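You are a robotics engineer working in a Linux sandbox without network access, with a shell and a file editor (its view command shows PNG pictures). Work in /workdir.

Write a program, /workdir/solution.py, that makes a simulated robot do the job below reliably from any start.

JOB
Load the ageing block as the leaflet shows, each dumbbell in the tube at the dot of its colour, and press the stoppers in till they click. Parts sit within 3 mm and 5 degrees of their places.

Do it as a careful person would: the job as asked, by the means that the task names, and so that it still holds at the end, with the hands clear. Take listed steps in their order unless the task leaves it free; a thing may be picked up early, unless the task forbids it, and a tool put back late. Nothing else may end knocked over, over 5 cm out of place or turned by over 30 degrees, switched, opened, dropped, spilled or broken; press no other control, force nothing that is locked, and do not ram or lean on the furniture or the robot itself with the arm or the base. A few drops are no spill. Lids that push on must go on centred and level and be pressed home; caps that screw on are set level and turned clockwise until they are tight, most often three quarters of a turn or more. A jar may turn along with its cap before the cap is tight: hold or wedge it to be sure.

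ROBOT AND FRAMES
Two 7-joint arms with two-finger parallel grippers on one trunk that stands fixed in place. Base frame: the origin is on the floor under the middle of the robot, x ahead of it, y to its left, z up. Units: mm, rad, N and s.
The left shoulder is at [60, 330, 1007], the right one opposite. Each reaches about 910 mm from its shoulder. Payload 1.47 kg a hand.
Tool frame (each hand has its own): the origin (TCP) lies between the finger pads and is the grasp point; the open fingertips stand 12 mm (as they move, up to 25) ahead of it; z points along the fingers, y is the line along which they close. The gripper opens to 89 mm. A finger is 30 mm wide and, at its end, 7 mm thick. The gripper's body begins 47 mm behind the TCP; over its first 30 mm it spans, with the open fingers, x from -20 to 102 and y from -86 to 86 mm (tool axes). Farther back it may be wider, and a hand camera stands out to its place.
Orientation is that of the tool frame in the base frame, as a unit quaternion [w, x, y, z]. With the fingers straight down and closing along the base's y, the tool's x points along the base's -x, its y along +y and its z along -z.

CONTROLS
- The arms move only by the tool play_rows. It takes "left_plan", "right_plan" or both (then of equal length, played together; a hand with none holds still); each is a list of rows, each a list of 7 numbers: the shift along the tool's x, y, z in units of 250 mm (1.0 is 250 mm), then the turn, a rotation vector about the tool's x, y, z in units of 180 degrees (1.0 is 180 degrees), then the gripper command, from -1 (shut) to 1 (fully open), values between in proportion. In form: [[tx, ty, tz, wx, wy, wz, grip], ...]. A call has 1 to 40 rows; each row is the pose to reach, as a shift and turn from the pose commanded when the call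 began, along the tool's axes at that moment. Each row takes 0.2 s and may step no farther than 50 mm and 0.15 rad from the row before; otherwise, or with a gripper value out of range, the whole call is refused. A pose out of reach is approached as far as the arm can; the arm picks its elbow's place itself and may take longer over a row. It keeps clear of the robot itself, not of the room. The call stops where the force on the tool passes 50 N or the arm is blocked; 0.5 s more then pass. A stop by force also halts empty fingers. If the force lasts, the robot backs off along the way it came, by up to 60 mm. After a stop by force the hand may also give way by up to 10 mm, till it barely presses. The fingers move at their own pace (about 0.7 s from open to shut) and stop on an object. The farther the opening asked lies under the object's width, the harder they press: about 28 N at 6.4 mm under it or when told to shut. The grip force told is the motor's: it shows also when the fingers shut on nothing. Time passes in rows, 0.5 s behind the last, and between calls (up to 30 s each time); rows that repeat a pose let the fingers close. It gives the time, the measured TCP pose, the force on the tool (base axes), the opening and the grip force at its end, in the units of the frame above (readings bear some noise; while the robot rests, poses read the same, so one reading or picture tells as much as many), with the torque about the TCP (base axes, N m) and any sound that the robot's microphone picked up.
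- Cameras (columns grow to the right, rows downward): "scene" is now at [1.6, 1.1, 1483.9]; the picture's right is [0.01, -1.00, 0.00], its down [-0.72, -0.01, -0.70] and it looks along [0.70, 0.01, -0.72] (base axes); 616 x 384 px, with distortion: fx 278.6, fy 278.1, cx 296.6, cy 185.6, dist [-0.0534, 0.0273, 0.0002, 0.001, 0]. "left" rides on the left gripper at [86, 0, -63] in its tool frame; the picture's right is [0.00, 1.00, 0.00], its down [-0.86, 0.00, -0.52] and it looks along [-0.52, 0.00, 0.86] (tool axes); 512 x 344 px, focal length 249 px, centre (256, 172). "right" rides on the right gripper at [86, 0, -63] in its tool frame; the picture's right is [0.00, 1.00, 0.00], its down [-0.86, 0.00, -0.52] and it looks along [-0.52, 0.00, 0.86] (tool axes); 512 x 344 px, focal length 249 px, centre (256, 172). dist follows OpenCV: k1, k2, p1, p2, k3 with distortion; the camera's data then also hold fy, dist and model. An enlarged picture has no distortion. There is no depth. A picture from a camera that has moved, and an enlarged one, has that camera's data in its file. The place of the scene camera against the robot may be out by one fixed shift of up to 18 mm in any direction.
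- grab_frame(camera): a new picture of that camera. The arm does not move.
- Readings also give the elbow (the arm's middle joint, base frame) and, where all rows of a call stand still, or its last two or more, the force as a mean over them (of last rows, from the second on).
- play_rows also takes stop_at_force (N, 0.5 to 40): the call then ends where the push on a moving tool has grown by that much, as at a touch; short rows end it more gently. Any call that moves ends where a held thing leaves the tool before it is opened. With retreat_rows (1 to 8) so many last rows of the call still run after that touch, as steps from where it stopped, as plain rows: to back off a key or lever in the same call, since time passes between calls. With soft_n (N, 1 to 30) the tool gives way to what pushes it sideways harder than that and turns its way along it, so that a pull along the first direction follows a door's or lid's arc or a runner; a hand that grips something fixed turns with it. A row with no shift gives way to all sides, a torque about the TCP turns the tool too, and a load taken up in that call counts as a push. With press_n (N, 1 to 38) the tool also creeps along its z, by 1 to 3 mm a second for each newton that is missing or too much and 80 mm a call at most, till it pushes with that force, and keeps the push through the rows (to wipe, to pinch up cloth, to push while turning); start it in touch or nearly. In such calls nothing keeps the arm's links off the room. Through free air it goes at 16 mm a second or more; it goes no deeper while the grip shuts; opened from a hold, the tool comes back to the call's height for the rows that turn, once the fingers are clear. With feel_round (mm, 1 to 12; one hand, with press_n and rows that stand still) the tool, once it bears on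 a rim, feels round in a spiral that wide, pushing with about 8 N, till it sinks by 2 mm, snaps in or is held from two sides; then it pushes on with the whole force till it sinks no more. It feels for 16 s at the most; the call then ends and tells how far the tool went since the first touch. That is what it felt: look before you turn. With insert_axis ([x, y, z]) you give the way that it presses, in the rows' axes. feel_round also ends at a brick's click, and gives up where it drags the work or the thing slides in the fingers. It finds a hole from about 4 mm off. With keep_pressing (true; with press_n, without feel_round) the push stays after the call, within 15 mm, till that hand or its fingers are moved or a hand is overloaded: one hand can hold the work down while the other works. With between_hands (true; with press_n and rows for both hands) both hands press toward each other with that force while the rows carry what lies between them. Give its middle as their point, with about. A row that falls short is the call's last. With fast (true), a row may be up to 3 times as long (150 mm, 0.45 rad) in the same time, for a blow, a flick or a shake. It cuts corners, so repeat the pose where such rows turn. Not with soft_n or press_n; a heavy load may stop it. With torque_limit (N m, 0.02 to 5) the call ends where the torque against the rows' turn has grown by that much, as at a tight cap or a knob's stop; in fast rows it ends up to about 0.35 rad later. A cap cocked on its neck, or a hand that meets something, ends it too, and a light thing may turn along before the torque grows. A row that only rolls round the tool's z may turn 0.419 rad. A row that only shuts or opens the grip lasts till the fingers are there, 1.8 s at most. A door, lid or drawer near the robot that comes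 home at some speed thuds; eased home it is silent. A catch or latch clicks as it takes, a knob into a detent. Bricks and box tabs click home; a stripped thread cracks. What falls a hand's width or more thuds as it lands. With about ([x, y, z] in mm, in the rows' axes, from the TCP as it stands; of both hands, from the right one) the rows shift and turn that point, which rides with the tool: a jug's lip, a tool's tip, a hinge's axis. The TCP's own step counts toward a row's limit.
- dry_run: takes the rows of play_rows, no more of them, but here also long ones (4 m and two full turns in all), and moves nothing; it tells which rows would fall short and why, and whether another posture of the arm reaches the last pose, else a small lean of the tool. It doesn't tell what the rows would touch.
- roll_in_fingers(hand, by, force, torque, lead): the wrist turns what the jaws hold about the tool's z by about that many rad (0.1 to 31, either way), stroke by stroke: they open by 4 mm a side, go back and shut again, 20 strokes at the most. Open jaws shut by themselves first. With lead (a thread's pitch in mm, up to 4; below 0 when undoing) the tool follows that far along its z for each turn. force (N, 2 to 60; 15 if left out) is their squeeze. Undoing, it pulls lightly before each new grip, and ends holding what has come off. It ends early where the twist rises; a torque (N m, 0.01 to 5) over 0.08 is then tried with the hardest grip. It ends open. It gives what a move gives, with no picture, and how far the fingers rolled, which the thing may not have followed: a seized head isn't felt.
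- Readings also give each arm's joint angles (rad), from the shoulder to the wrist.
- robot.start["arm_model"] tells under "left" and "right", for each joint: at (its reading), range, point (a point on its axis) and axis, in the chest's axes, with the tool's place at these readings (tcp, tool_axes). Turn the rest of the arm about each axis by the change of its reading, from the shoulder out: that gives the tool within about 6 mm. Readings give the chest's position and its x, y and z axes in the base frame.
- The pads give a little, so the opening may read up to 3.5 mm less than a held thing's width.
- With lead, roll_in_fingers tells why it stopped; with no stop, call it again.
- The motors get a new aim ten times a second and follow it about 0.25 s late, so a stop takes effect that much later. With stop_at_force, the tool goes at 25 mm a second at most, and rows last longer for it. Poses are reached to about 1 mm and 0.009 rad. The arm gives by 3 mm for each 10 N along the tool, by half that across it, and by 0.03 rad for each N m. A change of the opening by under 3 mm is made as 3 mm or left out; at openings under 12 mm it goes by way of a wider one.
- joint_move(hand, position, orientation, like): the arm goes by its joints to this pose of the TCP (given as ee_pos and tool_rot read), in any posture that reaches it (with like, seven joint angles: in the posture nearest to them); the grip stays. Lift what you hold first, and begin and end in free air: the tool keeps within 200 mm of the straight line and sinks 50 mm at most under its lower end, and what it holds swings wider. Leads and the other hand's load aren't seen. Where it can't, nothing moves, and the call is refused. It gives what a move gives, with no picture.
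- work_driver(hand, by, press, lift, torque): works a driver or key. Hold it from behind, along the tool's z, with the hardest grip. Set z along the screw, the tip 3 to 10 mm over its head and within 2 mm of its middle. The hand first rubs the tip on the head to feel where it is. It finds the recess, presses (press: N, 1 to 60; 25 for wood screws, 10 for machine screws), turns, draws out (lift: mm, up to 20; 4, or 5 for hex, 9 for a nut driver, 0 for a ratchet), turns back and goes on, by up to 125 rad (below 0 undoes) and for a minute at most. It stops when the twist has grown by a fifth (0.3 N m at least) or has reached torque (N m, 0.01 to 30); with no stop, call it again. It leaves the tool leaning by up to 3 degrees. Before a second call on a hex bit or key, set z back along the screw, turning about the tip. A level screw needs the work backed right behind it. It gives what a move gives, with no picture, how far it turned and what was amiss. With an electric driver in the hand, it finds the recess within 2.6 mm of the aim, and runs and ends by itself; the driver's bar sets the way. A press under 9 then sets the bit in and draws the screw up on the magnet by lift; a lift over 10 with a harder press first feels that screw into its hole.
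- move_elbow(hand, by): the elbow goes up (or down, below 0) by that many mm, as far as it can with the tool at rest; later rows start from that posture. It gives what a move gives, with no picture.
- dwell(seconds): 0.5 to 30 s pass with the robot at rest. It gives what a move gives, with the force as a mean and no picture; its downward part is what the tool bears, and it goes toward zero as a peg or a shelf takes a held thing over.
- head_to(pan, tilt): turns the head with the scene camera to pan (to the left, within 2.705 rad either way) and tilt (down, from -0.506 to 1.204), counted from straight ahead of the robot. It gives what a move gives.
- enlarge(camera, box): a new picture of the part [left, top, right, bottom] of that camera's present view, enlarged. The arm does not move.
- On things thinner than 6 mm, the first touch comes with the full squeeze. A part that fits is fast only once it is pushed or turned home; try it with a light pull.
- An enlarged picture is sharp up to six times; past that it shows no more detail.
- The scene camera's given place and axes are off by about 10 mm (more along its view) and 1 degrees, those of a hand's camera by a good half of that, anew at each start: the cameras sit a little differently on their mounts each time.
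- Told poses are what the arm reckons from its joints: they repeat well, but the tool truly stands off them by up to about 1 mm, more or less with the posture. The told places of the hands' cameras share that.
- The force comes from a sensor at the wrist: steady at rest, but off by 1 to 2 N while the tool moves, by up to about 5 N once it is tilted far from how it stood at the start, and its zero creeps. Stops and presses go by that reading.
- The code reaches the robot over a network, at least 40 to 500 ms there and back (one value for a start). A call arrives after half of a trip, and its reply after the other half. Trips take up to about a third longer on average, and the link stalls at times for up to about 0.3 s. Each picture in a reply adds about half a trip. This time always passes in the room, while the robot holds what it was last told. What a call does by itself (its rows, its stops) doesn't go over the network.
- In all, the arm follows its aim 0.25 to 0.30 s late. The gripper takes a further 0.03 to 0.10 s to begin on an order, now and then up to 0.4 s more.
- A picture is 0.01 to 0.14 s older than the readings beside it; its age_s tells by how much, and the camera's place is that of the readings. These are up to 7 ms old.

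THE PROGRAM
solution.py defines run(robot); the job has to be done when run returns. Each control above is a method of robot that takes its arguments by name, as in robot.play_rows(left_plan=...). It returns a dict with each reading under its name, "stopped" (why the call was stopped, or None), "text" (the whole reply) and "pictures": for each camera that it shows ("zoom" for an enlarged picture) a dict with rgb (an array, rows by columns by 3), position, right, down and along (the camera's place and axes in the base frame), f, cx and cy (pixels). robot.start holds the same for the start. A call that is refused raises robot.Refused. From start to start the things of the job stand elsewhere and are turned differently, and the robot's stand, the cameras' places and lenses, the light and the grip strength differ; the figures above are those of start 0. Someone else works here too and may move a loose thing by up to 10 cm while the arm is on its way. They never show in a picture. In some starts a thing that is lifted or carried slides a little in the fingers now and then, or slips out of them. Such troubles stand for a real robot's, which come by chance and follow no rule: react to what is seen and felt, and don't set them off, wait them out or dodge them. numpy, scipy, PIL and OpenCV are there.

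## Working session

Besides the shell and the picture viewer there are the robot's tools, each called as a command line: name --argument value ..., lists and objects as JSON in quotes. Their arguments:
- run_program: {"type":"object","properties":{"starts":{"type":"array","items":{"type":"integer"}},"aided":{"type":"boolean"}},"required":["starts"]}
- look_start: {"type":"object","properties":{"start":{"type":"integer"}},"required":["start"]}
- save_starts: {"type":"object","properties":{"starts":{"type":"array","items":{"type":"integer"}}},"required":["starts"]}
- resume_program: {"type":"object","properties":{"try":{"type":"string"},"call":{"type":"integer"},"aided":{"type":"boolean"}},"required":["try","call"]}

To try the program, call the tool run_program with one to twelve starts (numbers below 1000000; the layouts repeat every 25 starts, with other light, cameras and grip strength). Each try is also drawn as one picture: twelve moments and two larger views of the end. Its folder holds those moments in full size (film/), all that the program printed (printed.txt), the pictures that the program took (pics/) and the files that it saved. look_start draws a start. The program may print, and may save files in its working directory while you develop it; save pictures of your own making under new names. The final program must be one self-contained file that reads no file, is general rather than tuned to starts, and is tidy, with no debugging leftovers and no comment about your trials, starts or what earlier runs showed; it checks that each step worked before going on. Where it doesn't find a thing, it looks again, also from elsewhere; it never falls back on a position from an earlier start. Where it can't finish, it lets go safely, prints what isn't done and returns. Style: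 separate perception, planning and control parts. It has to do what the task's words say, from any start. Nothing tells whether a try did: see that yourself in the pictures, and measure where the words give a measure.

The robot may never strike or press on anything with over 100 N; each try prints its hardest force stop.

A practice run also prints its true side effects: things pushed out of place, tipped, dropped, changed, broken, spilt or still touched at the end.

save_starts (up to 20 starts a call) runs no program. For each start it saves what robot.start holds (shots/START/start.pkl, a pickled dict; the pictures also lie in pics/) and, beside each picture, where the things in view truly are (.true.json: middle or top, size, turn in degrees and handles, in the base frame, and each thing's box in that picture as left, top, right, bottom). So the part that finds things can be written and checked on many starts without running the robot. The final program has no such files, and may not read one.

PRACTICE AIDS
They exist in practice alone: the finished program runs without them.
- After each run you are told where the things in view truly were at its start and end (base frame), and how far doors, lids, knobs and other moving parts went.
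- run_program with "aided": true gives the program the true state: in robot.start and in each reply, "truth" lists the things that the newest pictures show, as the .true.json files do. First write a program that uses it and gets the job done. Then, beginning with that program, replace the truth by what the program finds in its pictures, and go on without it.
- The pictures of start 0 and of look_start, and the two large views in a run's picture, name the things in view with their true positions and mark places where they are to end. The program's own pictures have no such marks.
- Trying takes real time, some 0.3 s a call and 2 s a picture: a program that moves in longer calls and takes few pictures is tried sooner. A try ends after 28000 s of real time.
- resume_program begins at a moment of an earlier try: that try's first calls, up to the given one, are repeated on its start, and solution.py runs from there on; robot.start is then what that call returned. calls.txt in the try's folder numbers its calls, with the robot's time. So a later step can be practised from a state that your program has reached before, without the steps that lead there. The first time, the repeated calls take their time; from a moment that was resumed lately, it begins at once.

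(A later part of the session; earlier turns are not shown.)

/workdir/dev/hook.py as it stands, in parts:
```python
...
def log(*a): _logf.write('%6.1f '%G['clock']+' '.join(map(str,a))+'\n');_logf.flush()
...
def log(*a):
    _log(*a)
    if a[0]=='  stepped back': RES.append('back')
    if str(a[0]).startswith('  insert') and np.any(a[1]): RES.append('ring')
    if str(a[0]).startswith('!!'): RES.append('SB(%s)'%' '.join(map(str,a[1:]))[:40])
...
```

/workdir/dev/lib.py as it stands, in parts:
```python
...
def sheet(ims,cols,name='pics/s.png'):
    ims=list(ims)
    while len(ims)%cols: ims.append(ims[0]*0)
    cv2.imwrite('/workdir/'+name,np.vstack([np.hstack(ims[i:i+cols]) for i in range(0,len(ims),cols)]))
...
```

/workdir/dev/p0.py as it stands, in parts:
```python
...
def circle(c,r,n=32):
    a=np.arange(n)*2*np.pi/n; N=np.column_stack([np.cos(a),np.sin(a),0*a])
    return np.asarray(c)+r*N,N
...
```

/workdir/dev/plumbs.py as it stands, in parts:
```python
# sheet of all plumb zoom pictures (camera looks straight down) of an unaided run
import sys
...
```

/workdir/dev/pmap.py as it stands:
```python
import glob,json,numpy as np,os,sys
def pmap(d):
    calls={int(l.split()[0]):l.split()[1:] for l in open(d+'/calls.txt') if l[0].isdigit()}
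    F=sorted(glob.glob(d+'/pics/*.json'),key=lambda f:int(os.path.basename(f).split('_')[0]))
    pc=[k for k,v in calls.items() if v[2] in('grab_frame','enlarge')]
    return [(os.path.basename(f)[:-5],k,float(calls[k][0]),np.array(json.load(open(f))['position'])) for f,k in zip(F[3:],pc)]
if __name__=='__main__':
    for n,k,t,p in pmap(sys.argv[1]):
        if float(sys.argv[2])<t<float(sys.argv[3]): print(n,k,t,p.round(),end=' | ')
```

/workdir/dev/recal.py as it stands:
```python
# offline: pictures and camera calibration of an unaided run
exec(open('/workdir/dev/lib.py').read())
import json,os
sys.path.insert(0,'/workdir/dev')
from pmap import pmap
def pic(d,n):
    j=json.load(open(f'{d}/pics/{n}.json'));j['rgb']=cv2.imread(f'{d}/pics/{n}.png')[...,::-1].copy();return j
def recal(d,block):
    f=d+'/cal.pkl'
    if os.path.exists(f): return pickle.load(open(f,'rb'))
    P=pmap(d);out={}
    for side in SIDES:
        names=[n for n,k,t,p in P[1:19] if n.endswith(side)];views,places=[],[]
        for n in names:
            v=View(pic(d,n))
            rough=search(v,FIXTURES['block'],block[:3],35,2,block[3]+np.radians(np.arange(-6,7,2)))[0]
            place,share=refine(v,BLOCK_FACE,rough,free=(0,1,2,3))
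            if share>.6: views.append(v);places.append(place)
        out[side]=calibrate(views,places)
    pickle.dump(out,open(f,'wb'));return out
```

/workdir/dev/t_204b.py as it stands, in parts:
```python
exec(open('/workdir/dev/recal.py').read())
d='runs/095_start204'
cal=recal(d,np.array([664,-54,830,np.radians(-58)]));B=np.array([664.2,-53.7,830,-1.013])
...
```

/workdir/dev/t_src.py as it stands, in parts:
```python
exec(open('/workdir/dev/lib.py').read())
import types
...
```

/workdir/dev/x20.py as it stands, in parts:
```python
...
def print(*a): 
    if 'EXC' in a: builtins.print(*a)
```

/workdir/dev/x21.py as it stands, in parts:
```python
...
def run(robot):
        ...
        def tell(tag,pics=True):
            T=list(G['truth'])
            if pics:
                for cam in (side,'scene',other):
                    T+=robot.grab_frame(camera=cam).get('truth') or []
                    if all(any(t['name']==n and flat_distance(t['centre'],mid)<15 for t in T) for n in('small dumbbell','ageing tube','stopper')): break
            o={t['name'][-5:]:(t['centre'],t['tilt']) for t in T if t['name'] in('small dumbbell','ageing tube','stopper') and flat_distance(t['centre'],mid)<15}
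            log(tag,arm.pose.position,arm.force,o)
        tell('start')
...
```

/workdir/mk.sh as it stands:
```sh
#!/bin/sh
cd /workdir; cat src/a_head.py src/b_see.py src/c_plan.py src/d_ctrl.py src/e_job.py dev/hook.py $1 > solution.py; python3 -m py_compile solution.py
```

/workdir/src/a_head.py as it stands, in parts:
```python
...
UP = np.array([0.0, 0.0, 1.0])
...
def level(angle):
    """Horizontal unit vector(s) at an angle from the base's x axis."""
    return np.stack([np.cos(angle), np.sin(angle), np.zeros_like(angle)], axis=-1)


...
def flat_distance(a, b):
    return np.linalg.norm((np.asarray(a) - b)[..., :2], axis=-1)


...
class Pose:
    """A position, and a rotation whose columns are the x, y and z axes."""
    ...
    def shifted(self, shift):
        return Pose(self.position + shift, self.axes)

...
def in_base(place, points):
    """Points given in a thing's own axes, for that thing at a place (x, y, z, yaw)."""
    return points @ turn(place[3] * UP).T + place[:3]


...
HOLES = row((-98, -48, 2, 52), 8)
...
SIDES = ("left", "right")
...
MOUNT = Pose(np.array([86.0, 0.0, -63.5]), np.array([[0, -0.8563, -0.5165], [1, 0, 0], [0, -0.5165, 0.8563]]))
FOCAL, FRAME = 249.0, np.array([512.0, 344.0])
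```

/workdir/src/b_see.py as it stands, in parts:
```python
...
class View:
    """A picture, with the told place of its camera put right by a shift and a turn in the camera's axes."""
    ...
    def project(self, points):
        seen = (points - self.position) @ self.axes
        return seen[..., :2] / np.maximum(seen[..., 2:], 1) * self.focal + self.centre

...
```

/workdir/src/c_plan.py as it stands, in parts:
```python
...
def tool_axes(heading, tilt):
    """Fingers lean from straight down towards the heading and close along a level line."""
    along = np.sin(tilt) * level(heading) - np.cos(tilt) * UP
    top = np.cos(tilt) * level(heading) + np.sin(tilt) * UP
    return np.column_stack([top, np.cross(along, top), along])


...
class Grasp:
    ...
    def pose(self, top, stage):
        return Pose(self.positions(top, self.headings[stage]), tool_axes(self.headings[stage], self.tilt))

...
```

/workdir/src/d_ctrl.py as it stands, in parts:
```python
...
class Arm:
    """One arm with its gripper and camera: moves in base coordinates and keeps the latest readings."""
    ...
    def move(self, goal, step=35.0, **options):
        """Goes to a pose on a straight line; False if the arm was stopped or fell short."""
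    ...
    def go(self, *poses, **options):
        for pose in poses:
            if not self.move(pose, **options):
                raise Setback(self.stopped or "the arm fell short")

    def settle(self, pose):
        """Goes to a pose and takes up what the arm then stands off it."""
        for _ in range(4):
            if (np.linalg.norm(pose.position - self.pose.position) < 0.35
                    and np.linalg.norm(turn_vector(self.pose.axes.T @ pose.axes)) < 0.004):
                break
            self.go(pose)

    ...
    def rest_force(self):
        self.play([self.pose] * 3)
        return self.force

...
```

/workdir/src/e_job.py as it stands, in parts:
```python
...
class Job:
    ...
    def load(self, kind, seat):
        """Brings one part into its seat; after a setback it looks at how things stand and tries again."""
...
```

View /workdir/pics/s.png

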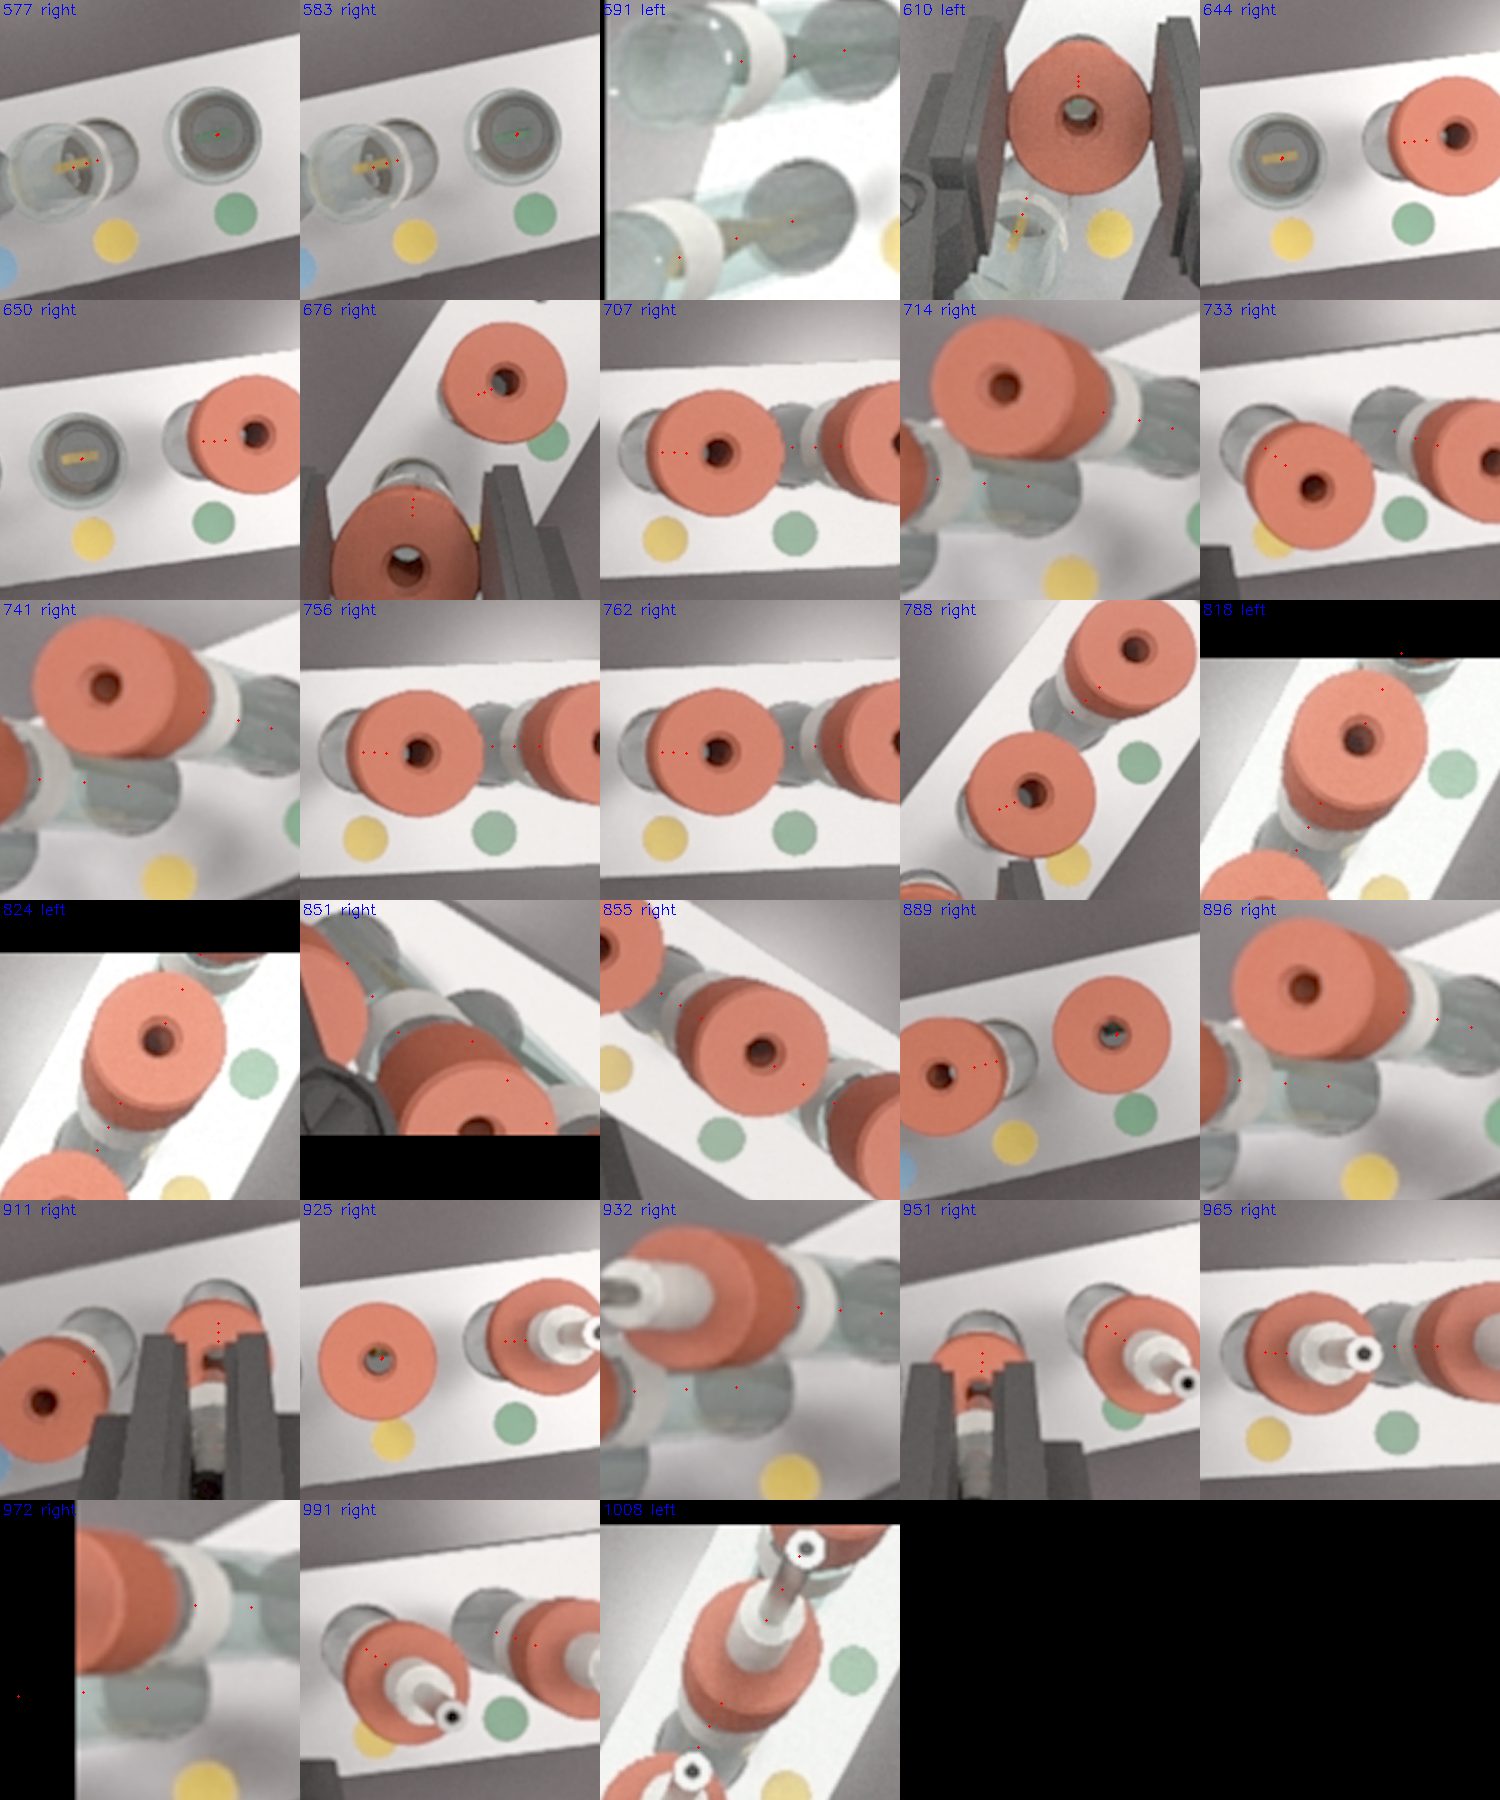

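```bash
cd /workdir && cat > dev/t_204c.py <<'E'
exec(open('/workdir/dev/recal.py').read())
d='runs/095_start204'
cal=recal(d,np.array([664,-54,830,np.radians(-58)]));B=np.array([664.2,-53.7,830,-1.013])
ims=[]
for n,k,t,p in pmap(d):
    if k not in (510,531,528,714,741,896,932,591,707,756): continue
    if n.endswith('zoom'): continue
    side=n.split('_')[1];v=View(pic(d,n),cal[side][0])
    mid=in_base(B,np.array([27,8,60.]));q=v.project(mid)
    s=v.focal/np.linalg.norm(mid-v.position)*45
    M=np.array([[200/s,0,200-q[0]*200/s],[0,200/s,200-q[1]*200/s]])
    im=cv2.warpAffine(v.rgb[...,::-1].astype('u1'),M,(400,400),flags=cv2.INTER_CUBIC).astype(float)
    g=im.mean(2,keepdims=True);im=np.clip((g+(im-g)*2.5-50)*2.2,0,255).astype('u1')
    for seat in (2,3):
        for z in (45,55,65):
            a=v.project(in_base(B,HOLES[seat]+z*UP));a=M@np.r_[a,1];cv2.circle(im,tuple(a.astype(int)),1,(0,0,255),-1)
    cv2.putText(im,'%d %s'%(k,side),(2,14),0,.5,(255,0,0),1);ims.append(im)
sheet(ims,4)
E
python dev/t_204c.py
```

```text
(no output)
```

View /workdir/pics/s.png

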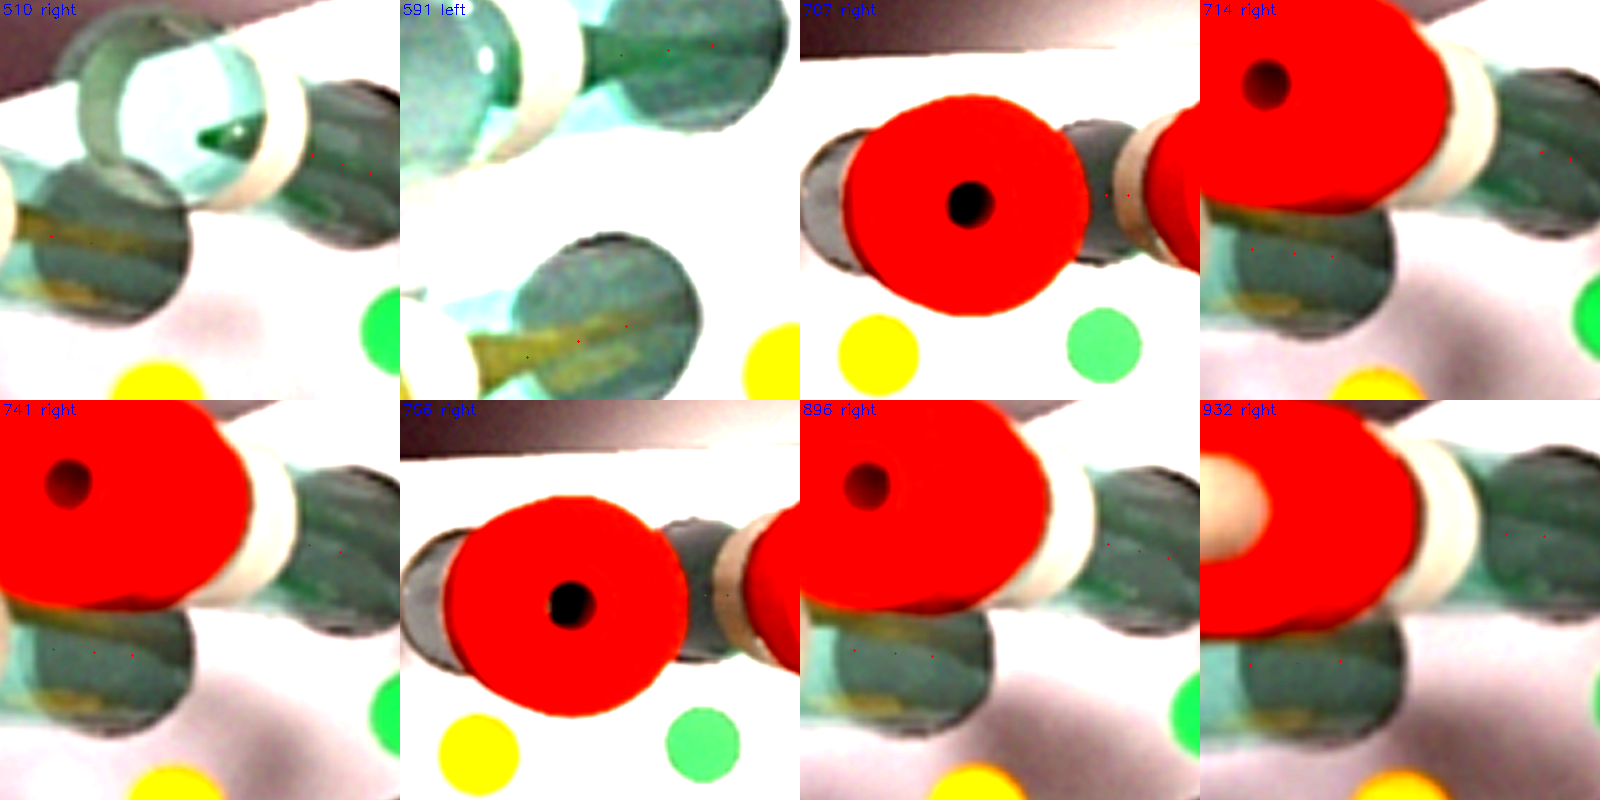

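```bash
cd /workdir; echo '{"side":"right","tube":[671,-51],"top":[671.3,-50.7]}' > dev/cfg.json; sed -i "s/log(tag,arm.pose.position,arm.force,o)/log(tag,arm.pose.position,arm.force,o,[(t['centre'],t['tilt']) for t in T if t['name']=='small dumbbell' and flat_distance(t['centre'],mid)>15][:3])/" dev/x21.py; ./mk.sh dev/x21.py
```

```text
(no output)
```

resume_program --try "095_start204" --call 681 --aided true

```text
start 204: the program ran to its end; ended at 1213 s after 24 calls; force stops 0; side effects: none; picture: runs/098_start204/film.png
truly, at the start (base frame, mm): ageing block middle [664.0, -54.0, 855.0], turned -58.0 degrees; ageing tube middle [744.0, 328.0, 888.0], turned -108.0 degrees; small dumbbell middle [635.0, 251.0, 875.0], turned -108.0 degrees; vent pipe middle [645.0, -255.0, 873.0], turned -75.0 degrees; ageing tube middle [727.0, 277.0, 888.0], turned -108.0 degrees; small dumbbell middle [669.0, 353.0, 875.0], turned -108.0 degrees; vent pipe middle [657.0, -298.0, 873.0], turned -75.0 degrees; ageing tube middle [710.0, 226.0, 888.0], turned -108.0 degrees; small dumbbell middle [618.0, 199.0, 875.0], turned -108.0 degrees; vent pipe middle [668.0, -340.0, 873.0], turned -75.0 degrees; ageing tube middle [692.0, 175.0, 888.0], turned -108.0 degrees; small dumbbell middle [652.0, 302.0, 875.0], turned -108.0 degrees; vent pipe middle [679.0, -383.0, 873.0], turned -75.0 degrees; dial thermometer middle [690.0, -426.0, 875.0], turned -75.0 degrees; stopper middle [574.0, -283.0, 851.0], turned -75.0 degrees; stopper middle [588.0, -335.0, 851.0], turned -75.0 degrees
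truly, at the end (base frame, mm): ageing block middle [664.0, -54.0, 855.0], turned -58.0 degrees; ageing tube middle [618.0, 33.0, 888.0], turned -133.0 degrees; vent pipe middle [645.0, -254.0, 873.0], turned -74.0 degrees; ageing tube middle [644.0, -8.0, 888.0], turned -124.0 degrees; small dumbbell middle [645.0, -7.0, 879.0], turned -58.0 degrees; vent pipe middle [656.0, -298.0, 873.0], turned -75.0 degrees; ageing tube middle [671.0, -51.0, 888.0], turned -123.0 degrees; small dumbbell middle [672.0, -50.0, 879.0], turned -58.0 degrees; vent pipe middle [668.0, -340.0, 873.0], turned -75.0 degrees; ageing tube middle [698.0, -93.0, 888.0], turned -117.0 degrees; vent pipe middle [679.0, -383.0, 873.0], turned -75.0 degrees; dial thermometer middle [690.0, -426.0, 875.0], turned -75.0 degrees; stopper middle [698.0, -93.0, 939.0], turned -65.0 degrees; stopper middle [588.0, -335.0, 851.0], turned -75.0 degrees; stopper middle [602.0, -387.0, 851.0], turned -75.0 degrees; stopper middle [671.0, -51.0, 939.0], turned -75.0 degrees
```

```bash
cd /workdir; cat $(ls -d runs/* | tail -1)/log.txt | sed 's/\.0,/,/g; s/\.0\]/]/g'
```

```text
1170.2 start [667.9 -49.3 992.7] [-1.1  1.5  1.5] {' tube': ([671, -51, 888], 0), 'bbell': ([671, -51, 879], 0), 'opper': ([670, -51, 961], 1)} [([617, 34, 879], 0), ([645, -7, 879], 0), ([702, -90, 879], 7)]
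1170.2 aim [670.29 -50.42 975.27] 37.001375226084356 -24.987328918143643
1177.8   play29  [667.7 -49.7 971.4] [-1.2  1.3  2.7] {' tube': ([671, -51, 888], 0), 'bbell': ([671, -51, 879], 0), 'opper': ([670, -51, 940], 1)} [([645, -7, 879], 0)]
1177.8 sink 1.4734822257961468
1177.8 sunk [667.7 -49.7 971.4] [-1.2  1.3  2.7] {' tube': ([671, -51, 888], 0), 'bbell': ([671, -51, 879], 0), 'opper': ([670, -51, 940], 1)} [([645, -7, 879], 0), ([645, -7, 879], 0)]
1179.4   play1  [667.7 -49.6 971.3] [-1.31  1.53  2.04] {' tube': ([671, -51, 888], 0), 'bbell': ([671, -51, 879], 0), 'opper': ([670, -51, 940], 0)} [([645, -7, 879], 0)]
1181.0   play4  [667.7 -49.6 997.1] [-1.1  1.5  1.6] {' tube': ([671, -51, 888], 0), 'bbell': ([671, -51, 879], 0), 'opper': ([670, -51, 940], 0)} [([645, -7, 879], 0)]
1181.0 left [667.7 -49.6 997.1] [-1.1  1.5  1.6] {' tube': ([671, -51, 888], 0), 'bbell': ([671, -51, 879], 0), 'opper': ([670, -51, 940], 0)} [([645, -7, 879], 0), ([645, -7, 879], 0)]
1182.5   play1  [667.8 -49.8 997.1] [-1.15  1.43  1.65] {' tube': ([671, -51, 888], 0), 'bbell': ([671, -51, 879], 0), 'opper': ([670, -51, 940], 0)} [([645, -7, 879], 0)]
1183.5   play1  [668.6 -48.6 986.8] [-1.3  1.2  1.7] {' tube': ([671, -51, 888], 0), 'bbell': ([671, -51, 879], 0), 'opper': ([670, -51, 940], 0)} [([645, -7, 879], 0)]
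1184.5   play1  [668.6 -50.1 984.8] [-1.2  1.5  1.9] {' tube': ([671, -51, 888], 0), 'bbell': ([671, -51, 879], 0), 'opper': ([670, -51, 940], 0)} [([645, -7, 879], 0)]
1185.4   play1  [668.6 -49.7 985.5] [-1.2  1.5  2. ] {' tube': ([671, -51, 888], 0), 'bbell': ([671, -51, 879], 0), 'opper': ([670, -51, 940], 0)} [([645, -7, 879], 0)]
1186.6   play1  [668.1 -48.7 985.5] [-1.3  1.7  1.8] {' tube': ([671, -51, 888], 0), 'bbell': ([671, -51, 879], 0), 'opper': ([670, -51, 940], 0)} [([645, -7, 879], 0)]
1188.0   play3  [668.1 -48.7 985.6] [-1.23  1.53  1.84] {' tube': ([671, -51, 888], 0), 'bbell': ([671, -51, 879], 0), 'opper': ([670, -51, 940], 0)} [([645, -7, 879], 0)]
1190.7   play10  [668.2 -48.6 982.1] [-1.06  1.25  4.96] {' tube': ([671, -51, 888], 0), 'bbell': ([672, -51, 879], 0), 'opper': ([671, -51, 940], 0)} [([645, -7, 879], 0)]
1192.9   play7  [668.1 -48.8 982. ] [-1.23  1.54  8.07] {' tube': ([671, -51, 888], 0), 'bbell': ([672, -51, 879], 0), 'opper': ([671, -51, 940], 0)} [([645, -7, 879], 0)]
1195.1   play7  [668.6 -48.7 981.9] [-1.46  1.22 11.23] {' tube': ([671, -51, 888], 0), 'bbell': ([672, -51, 879], 0), 'opper': ([671, -51, 940], 0)} [([645, -7, 879], 0)]
1197.2   play7  [667.7 -48.8 981.8] [-0.9   1.48 14.58] {' tube': ([671, -51, 888], 0), 'bbell': ([672, -51, 879], 0), 'opper': ([671, -51, 940], 0)} [([645, -7, 879], 0)]
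1199.4   play7  [667.8 -48.8 981.7] [-1.14  1.32 17.68] {' tube': ([671, -51, 888], 0), 'bbell': ([672, -51, 879], 0), 'opper': ([671, -51, 940], 0)} [([645, -7, 879], 0)]
1201.6   play7  [667.7 -48.8 981.6] [-1.04  1.27 19.8 ] {' tube': ([671, -51, 888], 0), 'bbell': ([672, -51, 879], 0), 'opper': ([671, -50, 940], 0)} [([645, -7, 879], 0)]
1203.8   play7 snap [668.2 -48.8 980.7] [-1.57  0.6  22.12] {' tube': ([671, -51, 888], 0), 'bbell': ([672, -51, 879], 0), 'opper': ([671, -51, 939], 0)} [([645, -7, 879], 0)]
1203.8   press True [-0.34 -0.93 20.28]
1210.5   play30  [668.3 -48.8 983.1] [-1.03  1.56  1.72] {' tube': ([671, -51, 888], 0), 'bbell': ([672, -50, 879], 0), 'opper': ([671, -51, 939], 0)} [([645, -7, 879], 0)]
1211.7   play1  [ 668.5  -49.3 1004.6] [-1.1  1.6  2.1] {' tube': ([671, -51, 888], 0), 'bbell': ([672, -50, 879], 0), 'opper': ([671, -51, 939], 0)} [([645, -7, 879], 0)]
1212.9   play1  [ 668.5  -49.6 1005.2] [-1.08  1.58  1.75] {' tube': ([671, -51, 888], 0), 'bbell': ([672, -50, 879], 0), 'opper': ([671, -51, 939], 0)} [([645, -7, 879], 0)]
1212.9 pressed [ 668.5  -49.6 1005.2] [-1.08  1.58  1.75] {' tube': ([671, -51, 888], 0), 'bbell': ([672, -50, 879], 0), 'opper': ([671, -51, 939], 0)} [([645, -7, 879], 0), ([645, -7, 879], 0)]
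```

```bash
cd /workdir && cat > dev/probe.py <<'E'
# dev: resumed anywhere; tells the truth about dumbbells, tubes and stoppers as the cameras show them
import json
def run(robot):
    C=json.load(open('/workdir/dev/cfg.json'));a=C['side']
    s=robot.start;log(s[a+'_ee_pos'],s[a+'_contact_force'],s[a+'_opening'],s.get('stopped'),s['text'][:600])
    for rep in range(2):
        seen={}
        for cam in (a,'scene',[x for x in SIDES if x!=a][0]):
            for t in robot.grab_frame(camera=cam)['truth']:
                if t['name'] in('small dumbbell','ageing tube','stopper') and flat_distance(t['centre'],np.array(C['tube']+[0]))<15: seen[t['name'],tuple(t['centre'])]=t
        log([(n[-8:],c,t['tilt'],t['yaw']) for (n,c),t in seen.items()])
        robot.dwell(seconds=1)
E
echo '{"side":"left","tube":[698,-93],"top":[697.9,-93]}' > dev/cfg.json; ./mk.sh dev/probe.py
```

```text
(no output)
```

resume_program --try "095_start204" --call 631 --aided true

```text
start 204: the program ran to its end; ended at 1101 s after 8 calls; force stops 0; side effects: ta stopper0 is still touched; picture: runs/099_start204/film.png
truly, at the start (base frame, mm): ageing block middle [664.0, -54.0, 855.0], turned -58.0 degrees; ageing tube middle [744.0, 328.0, 888.0], turned -108.0 degrees; small dumbbell middle [635.0, 251.0, 875.0], turned -108.0 degrees; vent pipe middle [645.0, -255.0, 873.0], turned -75.0 degrees; ageing tube middle [727.0, 277.0, 888.0], turned -108.0 degrees; small dumbbell middle [669.0, 353.0, 875.0], turned -108.0 degrees; vent pipe middle [657.0, -298.0, 873.0], turned -75.0 degrees; ageing tube middle [710.0, 226.0, 888.0], turned -108.0 degrees; small dumbbell middle [618.0, 199.0, 875.0], turned -108.0 degrees; vent pipe middle [668.0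, -340.0, 873.0], turned -75.0 degrees; ageing tube middle [692.0, 175.0, 888.0], turned -108.0 degrees; small dumbbell middle [652.0, 302.0, 875.0], turned -108.0 degrees; vent pipe middle [679.0, -383.0, 873.0], turned -75.0 degrees; dial thermometer middle [690.0, -426.0, 875.0], turned -75.0 degrees; stopper middle [574.0, -283.0, 851.0], turned -75.0 degrees; stopper middle [588.0, -335.0, 851.0], turned -75.0 degrees
truly, at the end (base frame, mm): ageing block middle [664.0, -54.0, 855.0], turned -58.0 degrees; ageing tube middle [618.0, 33.0, 888.0], turned -133.0 degrees; vent pipe middle [645.0, -254.0, 873.0], turned -74.0 degrees; ageing tube middle [644.0, -8.0, 888.0], turned -124.0 degrees; small dumbbell middle [645.0, -7.0, 879.0], turned -58.0 degrees; vent pipe middle [656.0, -297.0, 873.0], turned -75.0 degrees; ageing tube middle [671.0, -51.0, 888.0], turned -123.0 degrees; small dumbbell middle [671.0, -51.0, 879.0], turned -58.0 degrees; vent pipe middle [668.0, -340.0, 873.0], turned -75.0 degrees; ageing tube middle [698.0, -93.0, 888.0], turned -117.0 degrees; small dumbbell middle [702.0, -90.0, 879.0], turned 122.0 degrees; vent pipe middle [679.0, -383.0, 873.0], turned -75.0 degrees; dial thermometer middle [690.0, -426.0, 875.0], turned -75.0 degrees; stopper middle [699.0, -93.0, 940.0], turned -65.0 degrees; stopper middle [588.0, -335.0, 851.0], turned -75.0 degrees; stopper middle [602.0, -387.0, 851.0], turned -75.0 degrees
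```

```bash
cd /workdir; cat $(ls -d runs/* | tail -1)/log.txt | sed 's/\.0,/,/g; s/\.0\]/]/g'
```

```text
   0.0 [694.2, -91.5, 982.3] [-0.9, 0.3, 18.2] 14.5 None clock: 1094.5
left_ee_pos: [694.2, -91.5, 982.3]
left_tool_rot: [0.1, 0.901, -0.284, 0.314]
left_contact_force: [-0.9, 0.3, 18.2]
left_mean force: [-0.85, 0.29, 18.24]
left_torque: [-0.08, -0.14, -0.01]
left_opening: 14.5
left_finger_force: 0.5
left_joint angles: [0.223, 0.66, 0.471, 1.428, -0.49, 0.471, 0.262]
left_elbow: [266, 259, 1210.1]
right_ee_pos: [431.3, -379.7, 1169.4]
right_tool_rot: [0, 0.964, 0.001, 0.267]
right_contact_force: [-1, 1.2, 1.7]
right_mean force: [-1.09, 1.26, 1.69]
right_torque: [-0.11, 0.01, -0.13]
right_opening: 88.4
right_finger_force: 0.0
right_joint angl
   0.0 [('ing tube', (698, -93, 888.0), 0, -117.0), ('dumbbell', (702, -90, 879.0), 8, 122.0), ('stopper', (699, -93, 940.0), 0, -65.0)]
   0.0 [('ing tube', (698, -93, 888.0), 0, -117.0), ('dumbbell', (702, -90, 879.0), 8, 122.0), ('stopper', (699, -93, 940.0), 0, -65.0)]
```

resume_program --try "095_start204" --call 623 --aided true

```text
start 204: the program ran to its end; ended at 1083 s after 8 calls; force stops 0; side effects: none; picture: runs/100_start204/film.png
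truly, at the start (base frame, mm): ageing block middle [664.0, -54.0, 855.0], turned -58.0 degrees; ageing tube middle [744.0, 328.0, 888.0], turned -108.0 degrees; small dumbbell middle [635.0, 251.0, 875.0], turned -108.0 degrees; vent pipe middle [645.0, -255.0, 873.0], turned -75.0 degrees; ageing tube middle [727.0, 277.0, 888.0], turned -108.0 degrees; small dumbbell middle [669.0, 353.0, 875.0], turned -108.0 degrees; vent pipe middle [657.0, -298.0, 873.0], turned -75.0 degrees; ageing tube middle [710.0, 226.0, 888.0], turned -108.0 degrees; small dumbbell middle [618.0, 199.0, 875.0], turned -108.0 degrees; vent pipe middle [668.0, -340.0, 873.0], turned -75.0 degrees; ageing tube middle [692.0, 175.0, 888.0], turned -108.0 degrees; small dumbbell middle [652.0, 302.0, 875.0], turned -108.0 degrees; vent pipe middle [679.0, -383.0, 873.0], turned -75.0 degrees; dial thermometer middle [690.0, -426.0, 875.0], turned -75.0 degrees; stopper middle [574.0, -283.0, 851.0], turned -75.0 degrees; stopper middle [588.0, -335.0, 851.0], turned -75.0 degrees
truly, at the end (base frame, mm): ageing block middle [664.0, -54.0, 855.0], turned -58.0 degrees; ageing tube middle [618.0, 33.0, 888.0], turned -133.0 degrees; vent pipe middle [645.0, -254.0, 873.0], turned -74.0 degrees; ageing tube middle [644.0, -8.0, 888.0], turned -124.0 degrees; small dumbbell middle [645.0, -7.0, 879.0], turned -58.0 degrees; vent pipe middle [656.0, -297.0, 873.0], turned -75.0 degrees; ageing tube middle [671.0, -51.0, 888.0], turned -123.0 degrees; small dumbbell middle [671.0, -51.0, 879.0], turned -58.0 degrees; vent pipe middle [668.0, -340.0, 873.0], turned -75.0 degrees; ageing tube middle [698.0, -93.0, 888.0], turned -117.0 degrees; small dumbbell middle [702.0, -90.0, 879.0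], turned 122.0 degrees; vent pipe middle [679.0, -383.0, 873.0], turned -75.0 degrees; dial thermometer middle [690.0, -426.0, 875.0], turned -75.0 degrees; stopper middle [698.0, -93.0, 940.0], turned -65.0 degrees; stopper middle [588.0, -335.0, 851.0], turned -75.0 degrees; stopper middle [602.0, -387.0, 851.0], turned -75.0 degrees
```

```bash
cd /workdir; cat $(ls -d runs/* | tail -1)/log.txt | sed 's/\.0,/,/g; s/\.0\]/]/g' | grep -v '^[lr]'
```

```text
   0.0 [694.5, -91.7, 985.4] [-1, 0.3, 0.5] 14.5 None clock: 1077.3
   0.0 [('ing tube', (698, -93, 888.0), 0, -117.0), ('dumbbell', (702, -90, 879.0), 7, 122.0), ('stopper', (698, -93, 940.0), 0, -65.0)]
   0.0 [('ing tube', (698, -93, 888.0), 0, -117.0), ('dumbbell', (702, -90, 879.0), 7, 122.0), ('stopper', (698, -93, 940.0), 0, -65.0)]
```

resume_program --try "095_start204" --call 616 --aided true

```text
start 204: the program ran to its end; ended at 1075 s after 8 calls; force stops 0; side effects: ta stopper0 is still touched; picture: runs/101_start204/film.png
truly, at the start (base frame, mm): ageing block middle [664.0, -54.0, 855.0], turned -58.0 degrees; ageing tube middle [744.0, 328.0, 888.0], turned -108.0 degrees; small dumbbell middle [635.0, 251.0, 875.0], turned -108.0 degrees; vent pipe middle [645.0, -255.0, 873.0], turned -75.0 degrees; ageing tube middle [727.0, 277.0, 888.0], turned -108.0 degrees; small dumbbell middle [669.0, 353.0, 875.0], turned -108.0 degrees; vent pipe middle [657.0, -298.0, 873.0], turned -75.0 degrees; ageing tube middle [710.0, 226.0, 888.0], turned -108.0 degrees; small dumbbell middle [618.0, 199.0, 875.0], turned -108.0 degrees; vent pipe middle [668.0, -340.0, 873.0], turned -75.0 degrees; ageing tube middle [692.0, 175.0, 888.0], turned -108.0 degrees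; small dumbbell middle [652.0, 302.0, 875.0], turned -108.0 degrees; vent pipe middle [679.0, -383.0, 873.0], turned -75.0 degrees; dial thermometer middle [690.0, -426.0, 875.0], turned -75.0 degrees; stopper middle [574.0, -283.0, 851.0], turned -75.0 degrees; stopper middle [588.0, -335.0, 851.0], turned -75.0 degrees
truly, at the end (base frame, mm): ageing block middle [664.0, -54.0, 855.0], turned -58.0 degrees; ageing tube middle [618.0, 33.0, 888.0], turned -133.0 degrees; small dumbbell middle [617.0, 34.0, 879.0], turned -57.0 degrees; vent pipe middle [645.0, -254.0, 873.0], turned -74.0 degrees; ageing tube middle [644.0, -8.0, 888.0], turned -124.0 degrees; small dumbbell middle [645.0, -7.0, 879.0], turned -58.0 degrees; vent pipe middle [656.0, -297.0, 873.0], turned -75.0 degrees; ageing tube middle [671.0, -51.0, 888.0], turned -123.0 degrees; small dumbbell middle [671.0, -51.0, 879.0], turned -58.0 degrees; vent pipe middle [668.0, -340.0, 873.0], turned -75.0 degrees; ageing tube middle [698.0, -93.0, 888.0], turned -117.0 degrees; small dumbbell middle [702.0, -90.0, 879.0], turned 122.0 degrees; vent pipe middle [679.0, -383.0, 873.0], turned -75.0 degrees; dial thermometer middle [690.0, -426.0, 875.0], turned -75.0 degrees; stopper middle [698.0, -92.0, 940.0], turned -65.0 degrees; stopper middle [588.0, -335.0, 851.0], turned -75.0 degrees
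```

```bash
cd /workdir; cat $(ls -d runs/* | tail -1)/log.txt | sed 's/\.0,/,/g; s/\.0\]/]/g' | grep -v '^[lr]'
```

```text
   0.0 [695.4, -91.1, 971.1] [-0.8, -0.2, 2.9] 34.0 None clock: 1069.4
   0.0 [('ing tube', (698, -93, 888.0), 0, -117.0), ('dumbbell', (702, -90, 879.0), 7, 122.0), ('stopper', (698, -92, 940.0), 0, -65.0)]
   0.0 [('ing tube', (698, -93, 888.0), 0, -117.0), ('dumbbell', (702, -90, 879.0), 7, 122.0), ('stopper', (698, -92, 940.0), 0, -65.0)]
```

```bash
cd /workdir && cat > dev/x22.py <<'E'
# dev: resumed with a stopper held over its tube; the other hand watches a stepwise descent
import json,os
CFG=json.load(open('/workdir/dev/cfg.json'))
def run(robot):
    try:
        G['job']=type('J',(),{'hand':None});arm=Arm(robot,'left');arm.grip=30;eye=Arm(robot,'right')
        mid=np.array(CFG['tube']+[888.]);h=np.radians(85)
        eye.go(Pose(np.array([560,-380,1100.]),tool_axes(.7,1.1)));eye.go(Pose(np.r_[mid[:2],985]-150*level(h),tool_axes(h,np.pi/2)));eye.rest_force()
        pics=[]
        def tell(tag):
            seen=(mid+45*UP-eye.pose.position-eye.pose.axes@MOUNT.position)@eye.pose.axes@MOUNT.axes
            m=seen[:2]/seen[2]*FOCAL+FRAME/2;half=np.array([60,40.3])
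            r=robot.enlarge(camera='right',box=np.r_[m-half,m+half].tolist());T=r['truth']
            o={t['name'][-5:]:(t['centre'],t['tilt']) for t in T if t['name'] in('small dumbbell','ageing tube','stopper') and flat_distance(t['centre'],mid)<15}
            log(len(pics),tag,arm.pose.position,arm.force,o);pics.append(r['pictures']['zoom']['rgb'])
        tell('start');p0=arm.pose
        for off in CFG['offs']:
            p=p0.shifted(off*level(np.radians(32)));arm.settle(p.shifted(-7*UP));tell('over %.1f'%off)
            for z in np.arange(9,23,1.6):
                arm.move(p.shifted(-z*UP),step=.8,stop_at_force=3);tell('down')
            arm.go(p,step=2);tell('up')
        pickle.dump(pics,open('pics.pkl','wb'))
    except Exception as e: log(traceback.format_exc());print('EXC',repr(e)[:80])
E
echo '{"side":"left","tube":[698,-93],"offs":[1.0,-2.0]}' > dev/cfg.json; ./mk.sh dev/x22.py
```

```text
(no output)
```

resume_program --try "095_start204" --call 615 --aided true

```text
start 204: the program ran to its end; ended at 1113 s after 51 calls; force stops 0; side effects: ta stopper0 is still touched; picture: runs/102_start204/film.png
truly, at the start (base frame, mm): ageing block middle [664.0, -54.0, 855.0], turned -58.0 degrees; ageing tube middle [744.0, 328.0, 888.0], turned -108.0 degrees; small dumbbell middle [635.0, 251.0, 875.0], turned -108.0 degrees; vent pipe middle [645.0, -255.0, 873.0], turned -75.0 degrees; ageing tube middle [727.0, 277.0, 888.0], turned -108.0 degrees; small dumbbell middle [669.0, 353.0, 875.0], turned -108.0 degrees; vent pipe middle [657.0, -298.0, 873.0], turned -75.0 degrees; ageing tube middle [710.0, 226.0, 888.0], turned -108.0 degrees; small dumbbell middle [618.0, 199.0, 875.0], turned -108.0 degrees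; vent pipe middle [668.0, -340.0, 873.0], turned -75.0 degrees; ageing tube middle [692.0, 175.0, 888.0], turned -108.0 degrees; small dumbbell middle [652.0, 302.0, 875.0], turned -108.0 degrees; vent pipe middle [679.0, -383.0, 873.0], turned -75.0 degrees; dial thermometer middle [690.0, -426.0, 875.0], turned -75.0 degrees; stopper middle [574.0, -283.0, 851.0], turned -75.0 degrees; stopper middle [588.0, -335.0, 851.0], turned -75.0 degrees
truly, at the end (base frame, mm): ageing block middle [664.0, -54.0, 855.0], turned -58.0 degrees; ageing tube middle [618.0, 33.0, 888.0], turned -133.0 degrees; small dumbbell middle [617.0, 34.0, 879.0], turned -57.0 degrees; vent pipe middle [645.0, -254.0, 873.0], turned -74.0 degrees; ageing tube middle [644.0, -8.0, 888.0], turned -124.0 degrees; small dumbbell middle [645.0, -7.0, 879.0], turned -58.0 degrees; vent pipe middle [656.0, -297.0, 873.0], turned -75.0 degrees; ageing tube middle [671.0, -51.0, 888.0], turned -123.0 degrees; small dumbbell middle [671.0, -51.0, 879.0], turned -58.0 degrees; vent pipe middle [668.0, -340.0, 873.0], turned -75.0 degrees; ageing tube middle [698.0, -93.0, 888.0], turned -118.0 degrees; small dumbbell middle [698.0, -93.0, 879.0], turned 122.0 degrees; vent pipe middle [679.0, -383.0, 873.0], turned -75.0 degrees; dial thermometer middle [690.0, -426.0, 875.0], turned -75.0 degrees; stopper middle [697.0, -95.0, 962.0], turned -65.0 degrees; stopper middle [588.0, -335.0, 851.0], turned -75.0 degrees
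```

```bash
cd /workdir; D=$(ls -d runs/* | tail -1); cat $D/log.txt | sed 's/\.0,/,/g; s/\.0\]/]/g'; python - <<E
exec(open('dev/lib.py').read())
P=pickle.load(open('$D/pics.pkl','rb'));print(P[0].shape)
h,w=P[0].shape[:2]
ims=[cv2.resize(p[:,w//2-w//5:w//2+w//5,::-1],(260,436),interpolation=cv2.INTER_AREA) for p in P]
for i,m in enumerate(ims): cv2.putText(m,str(i),(3,14),0,.5,(0,255,255),1)
sheet(ims[:12],6)
E
```

```text
1069.1 0 start [695.9 -92.  993.4] [-0.7  0.1  0.1] {' tube': ([697, -93, 888], 0), 'bbell': ([697, -93, 879], 0), 'opper': ([699, -92, 962], 0)}
1070.5 1 over 1.0 [696.6 -91.2 986.3] [-0.8 -0.5  0.2] {' tube': ([697, -93, 888], 0), 'bbell': ([697, -93, 879], 0), 'opper': ([699, -92, 955], 0)}
1072.2 2 down [696.6 -91.3 984. ] [-0.8  0.1 -0.1] {' tube': ([697, -93, 888], 0), 'bbell': ([697, -93, 879], 0), 'opper': ([699, -92, 953], 0)}
1073.8 3 down [696.7 -91.1 983.1] [-0.4  0.1 -0.1] {' tube': ([697, -93, 888], 0), 'bbell': ([697, -93, 879], 0), 'opper': ([699, -92, 952], 0)}
1075.6 4 down [697.2 -92.1 981. ] [-0.8  0.1  0. ] {' tube': ([697, -93, 888], 0), 'bbell': ([697, -93, 880], 0), 'opper': ([700, -93, 950], 0)}
1077.3 5 down [697.  -91.1 980. ] [-1.   0.2  0.5] {' tube': ([698, -93, 888], 0), 'bbell': ([697, -93, 880], 0), 'opper': ([700, -92, 949], 0)}
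1079.1 6 down [696.9 -91.5 978.1] [-0.8  0.2  0.3] {' tube': ([698, -93, 888], 1), 'bbell': ([697, -93, 880], 1), 'opper': ([700, -92, 947], 0)}
1080.9 7 down [696.3 -91.5 975.7] [-0.8  0.4  0. ] {' tube': ([698, -93, 888], 0), 'bbell': ([697, -93, 880], 0), 'opper': ([699, -93, 945], 1)}
1082.4 8 down [696.5 -91.6 975.5] [-0.9  0.1  0.1] {' tube': ([698, -93, 888], 0), 'bbell': ([697, -93, 880], 0), 'opper': ([699, -93, 945], 0)}
1084.2 9 down [696.8 -91.5 972.1] [-0.4  0.4 -0.2] {' tube': ([699, -93, 888], 1), 'bbell': ([698, -93, 880], 1), 'opper': ([700, -93, 942], 0)}
1085.6 10 down [697.1 -91.7 972.7] [-0.8  0.4  0. ] {' tube': ([699, -93, 888], 1), 'bbell': ([698, -93, 880], 1), 'opper': ([700, -93, 942], 0)}
1088.9 11 up [696.7 -91.5 992.9] [-0.7  0.2 -0.2] {' tube': ([698, -93, 888], 0), 'bbell': ([698, -93, 879], 0), 'opper': ([699, -93, 962], 0)}
1093.2 12 over -2.0 [694.1 -93.  986.4] [-0.5  0.5 -0.1] {' tube': ([698, -93, 888], 0), 'bbell': ([698, -93, 879], 0), 'opper': ([696, -95, 955], 0)}
1095.0 13 down [694.5 -93.  984.4] [-0.8  0.2  0.3] {' tube': ([698, -93, 888], 0), 'bbell': ([698, -93, 879], 0), 'opper': ([697, -94, 953], 0)}
1096.8 14 down [694.1 -93.3 983.2] [-1.2 -0.1  0. ] {' tube': ([698, -93, 888], 0), 'bbell': ([698, -93, 879], 0), 'opper': ([697, -95, 952], 0)}
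1098.6 15 down [694.3 -93.4 980.8] [-1.1  0.   0.2] {' tube': ([698, -93, 888], 0), 'bbell': ([698, -93, 879], 0), 'opper': ([697, -95, 950], 0)}
1100.2 16 down [694.3 -92.5 979.4] [-0.8  0.  -0.2] {' tube': ([698, -93, 888], 0), 'bbell': ([698, -93, 879], 0), 'opper': ([697, -94, 948], 0)}
1101.7 17 down [694.2 -93.4 978.2] [-0.6  0.2  0.2] {' tube': ([698, -93, 888], 0), 'bbell': ([698, -93, 880], 0), 'opper': ([697, -95, 947], 0)}
1103.5 18 down [694.2 -92.6 976.4] [-0.5 -0.1  0.2] {' tube': ([698, -93, 888], 0), 'bbell': ([698, -93, 879], 0), 'opper': ([697, -94, 946], 0)}
1105.2 19 down [694.4 -93.7 974.3] [-0.6  0.3  0. ] {' tube': ([698, -94, 888], 0), 'bbell': ([697, -94, 880], 0), 'opper': ([697, -95, 944], 0)}
1106.8 20 down [693.2 -92.6 973.6] [-0.7  0.   0.1] {' tube': ([697, -94, 888], 1), 'bbell': ([697, -94, 880], 1), 'opper': ([696, -94, 943], 0)}
1108.6 21 down [694.4 -92.9 971.3] [-0.8  0.3  0.3] {' tube': ([698, -94, 888], 0), 'bbell': ([697, -94, 880], 0), 'opper': ([697, -94, 941], 0)}
1112.1 22 up [694.5 -93.8 993.3] [-0.8  0.2 -0.1] {' tube': ([698, -93, 888], 0), 'bbell': ([698, -93, 879], 0), 'opper': ([697, -95, 962], 0)}
(344, 512, 3)
```

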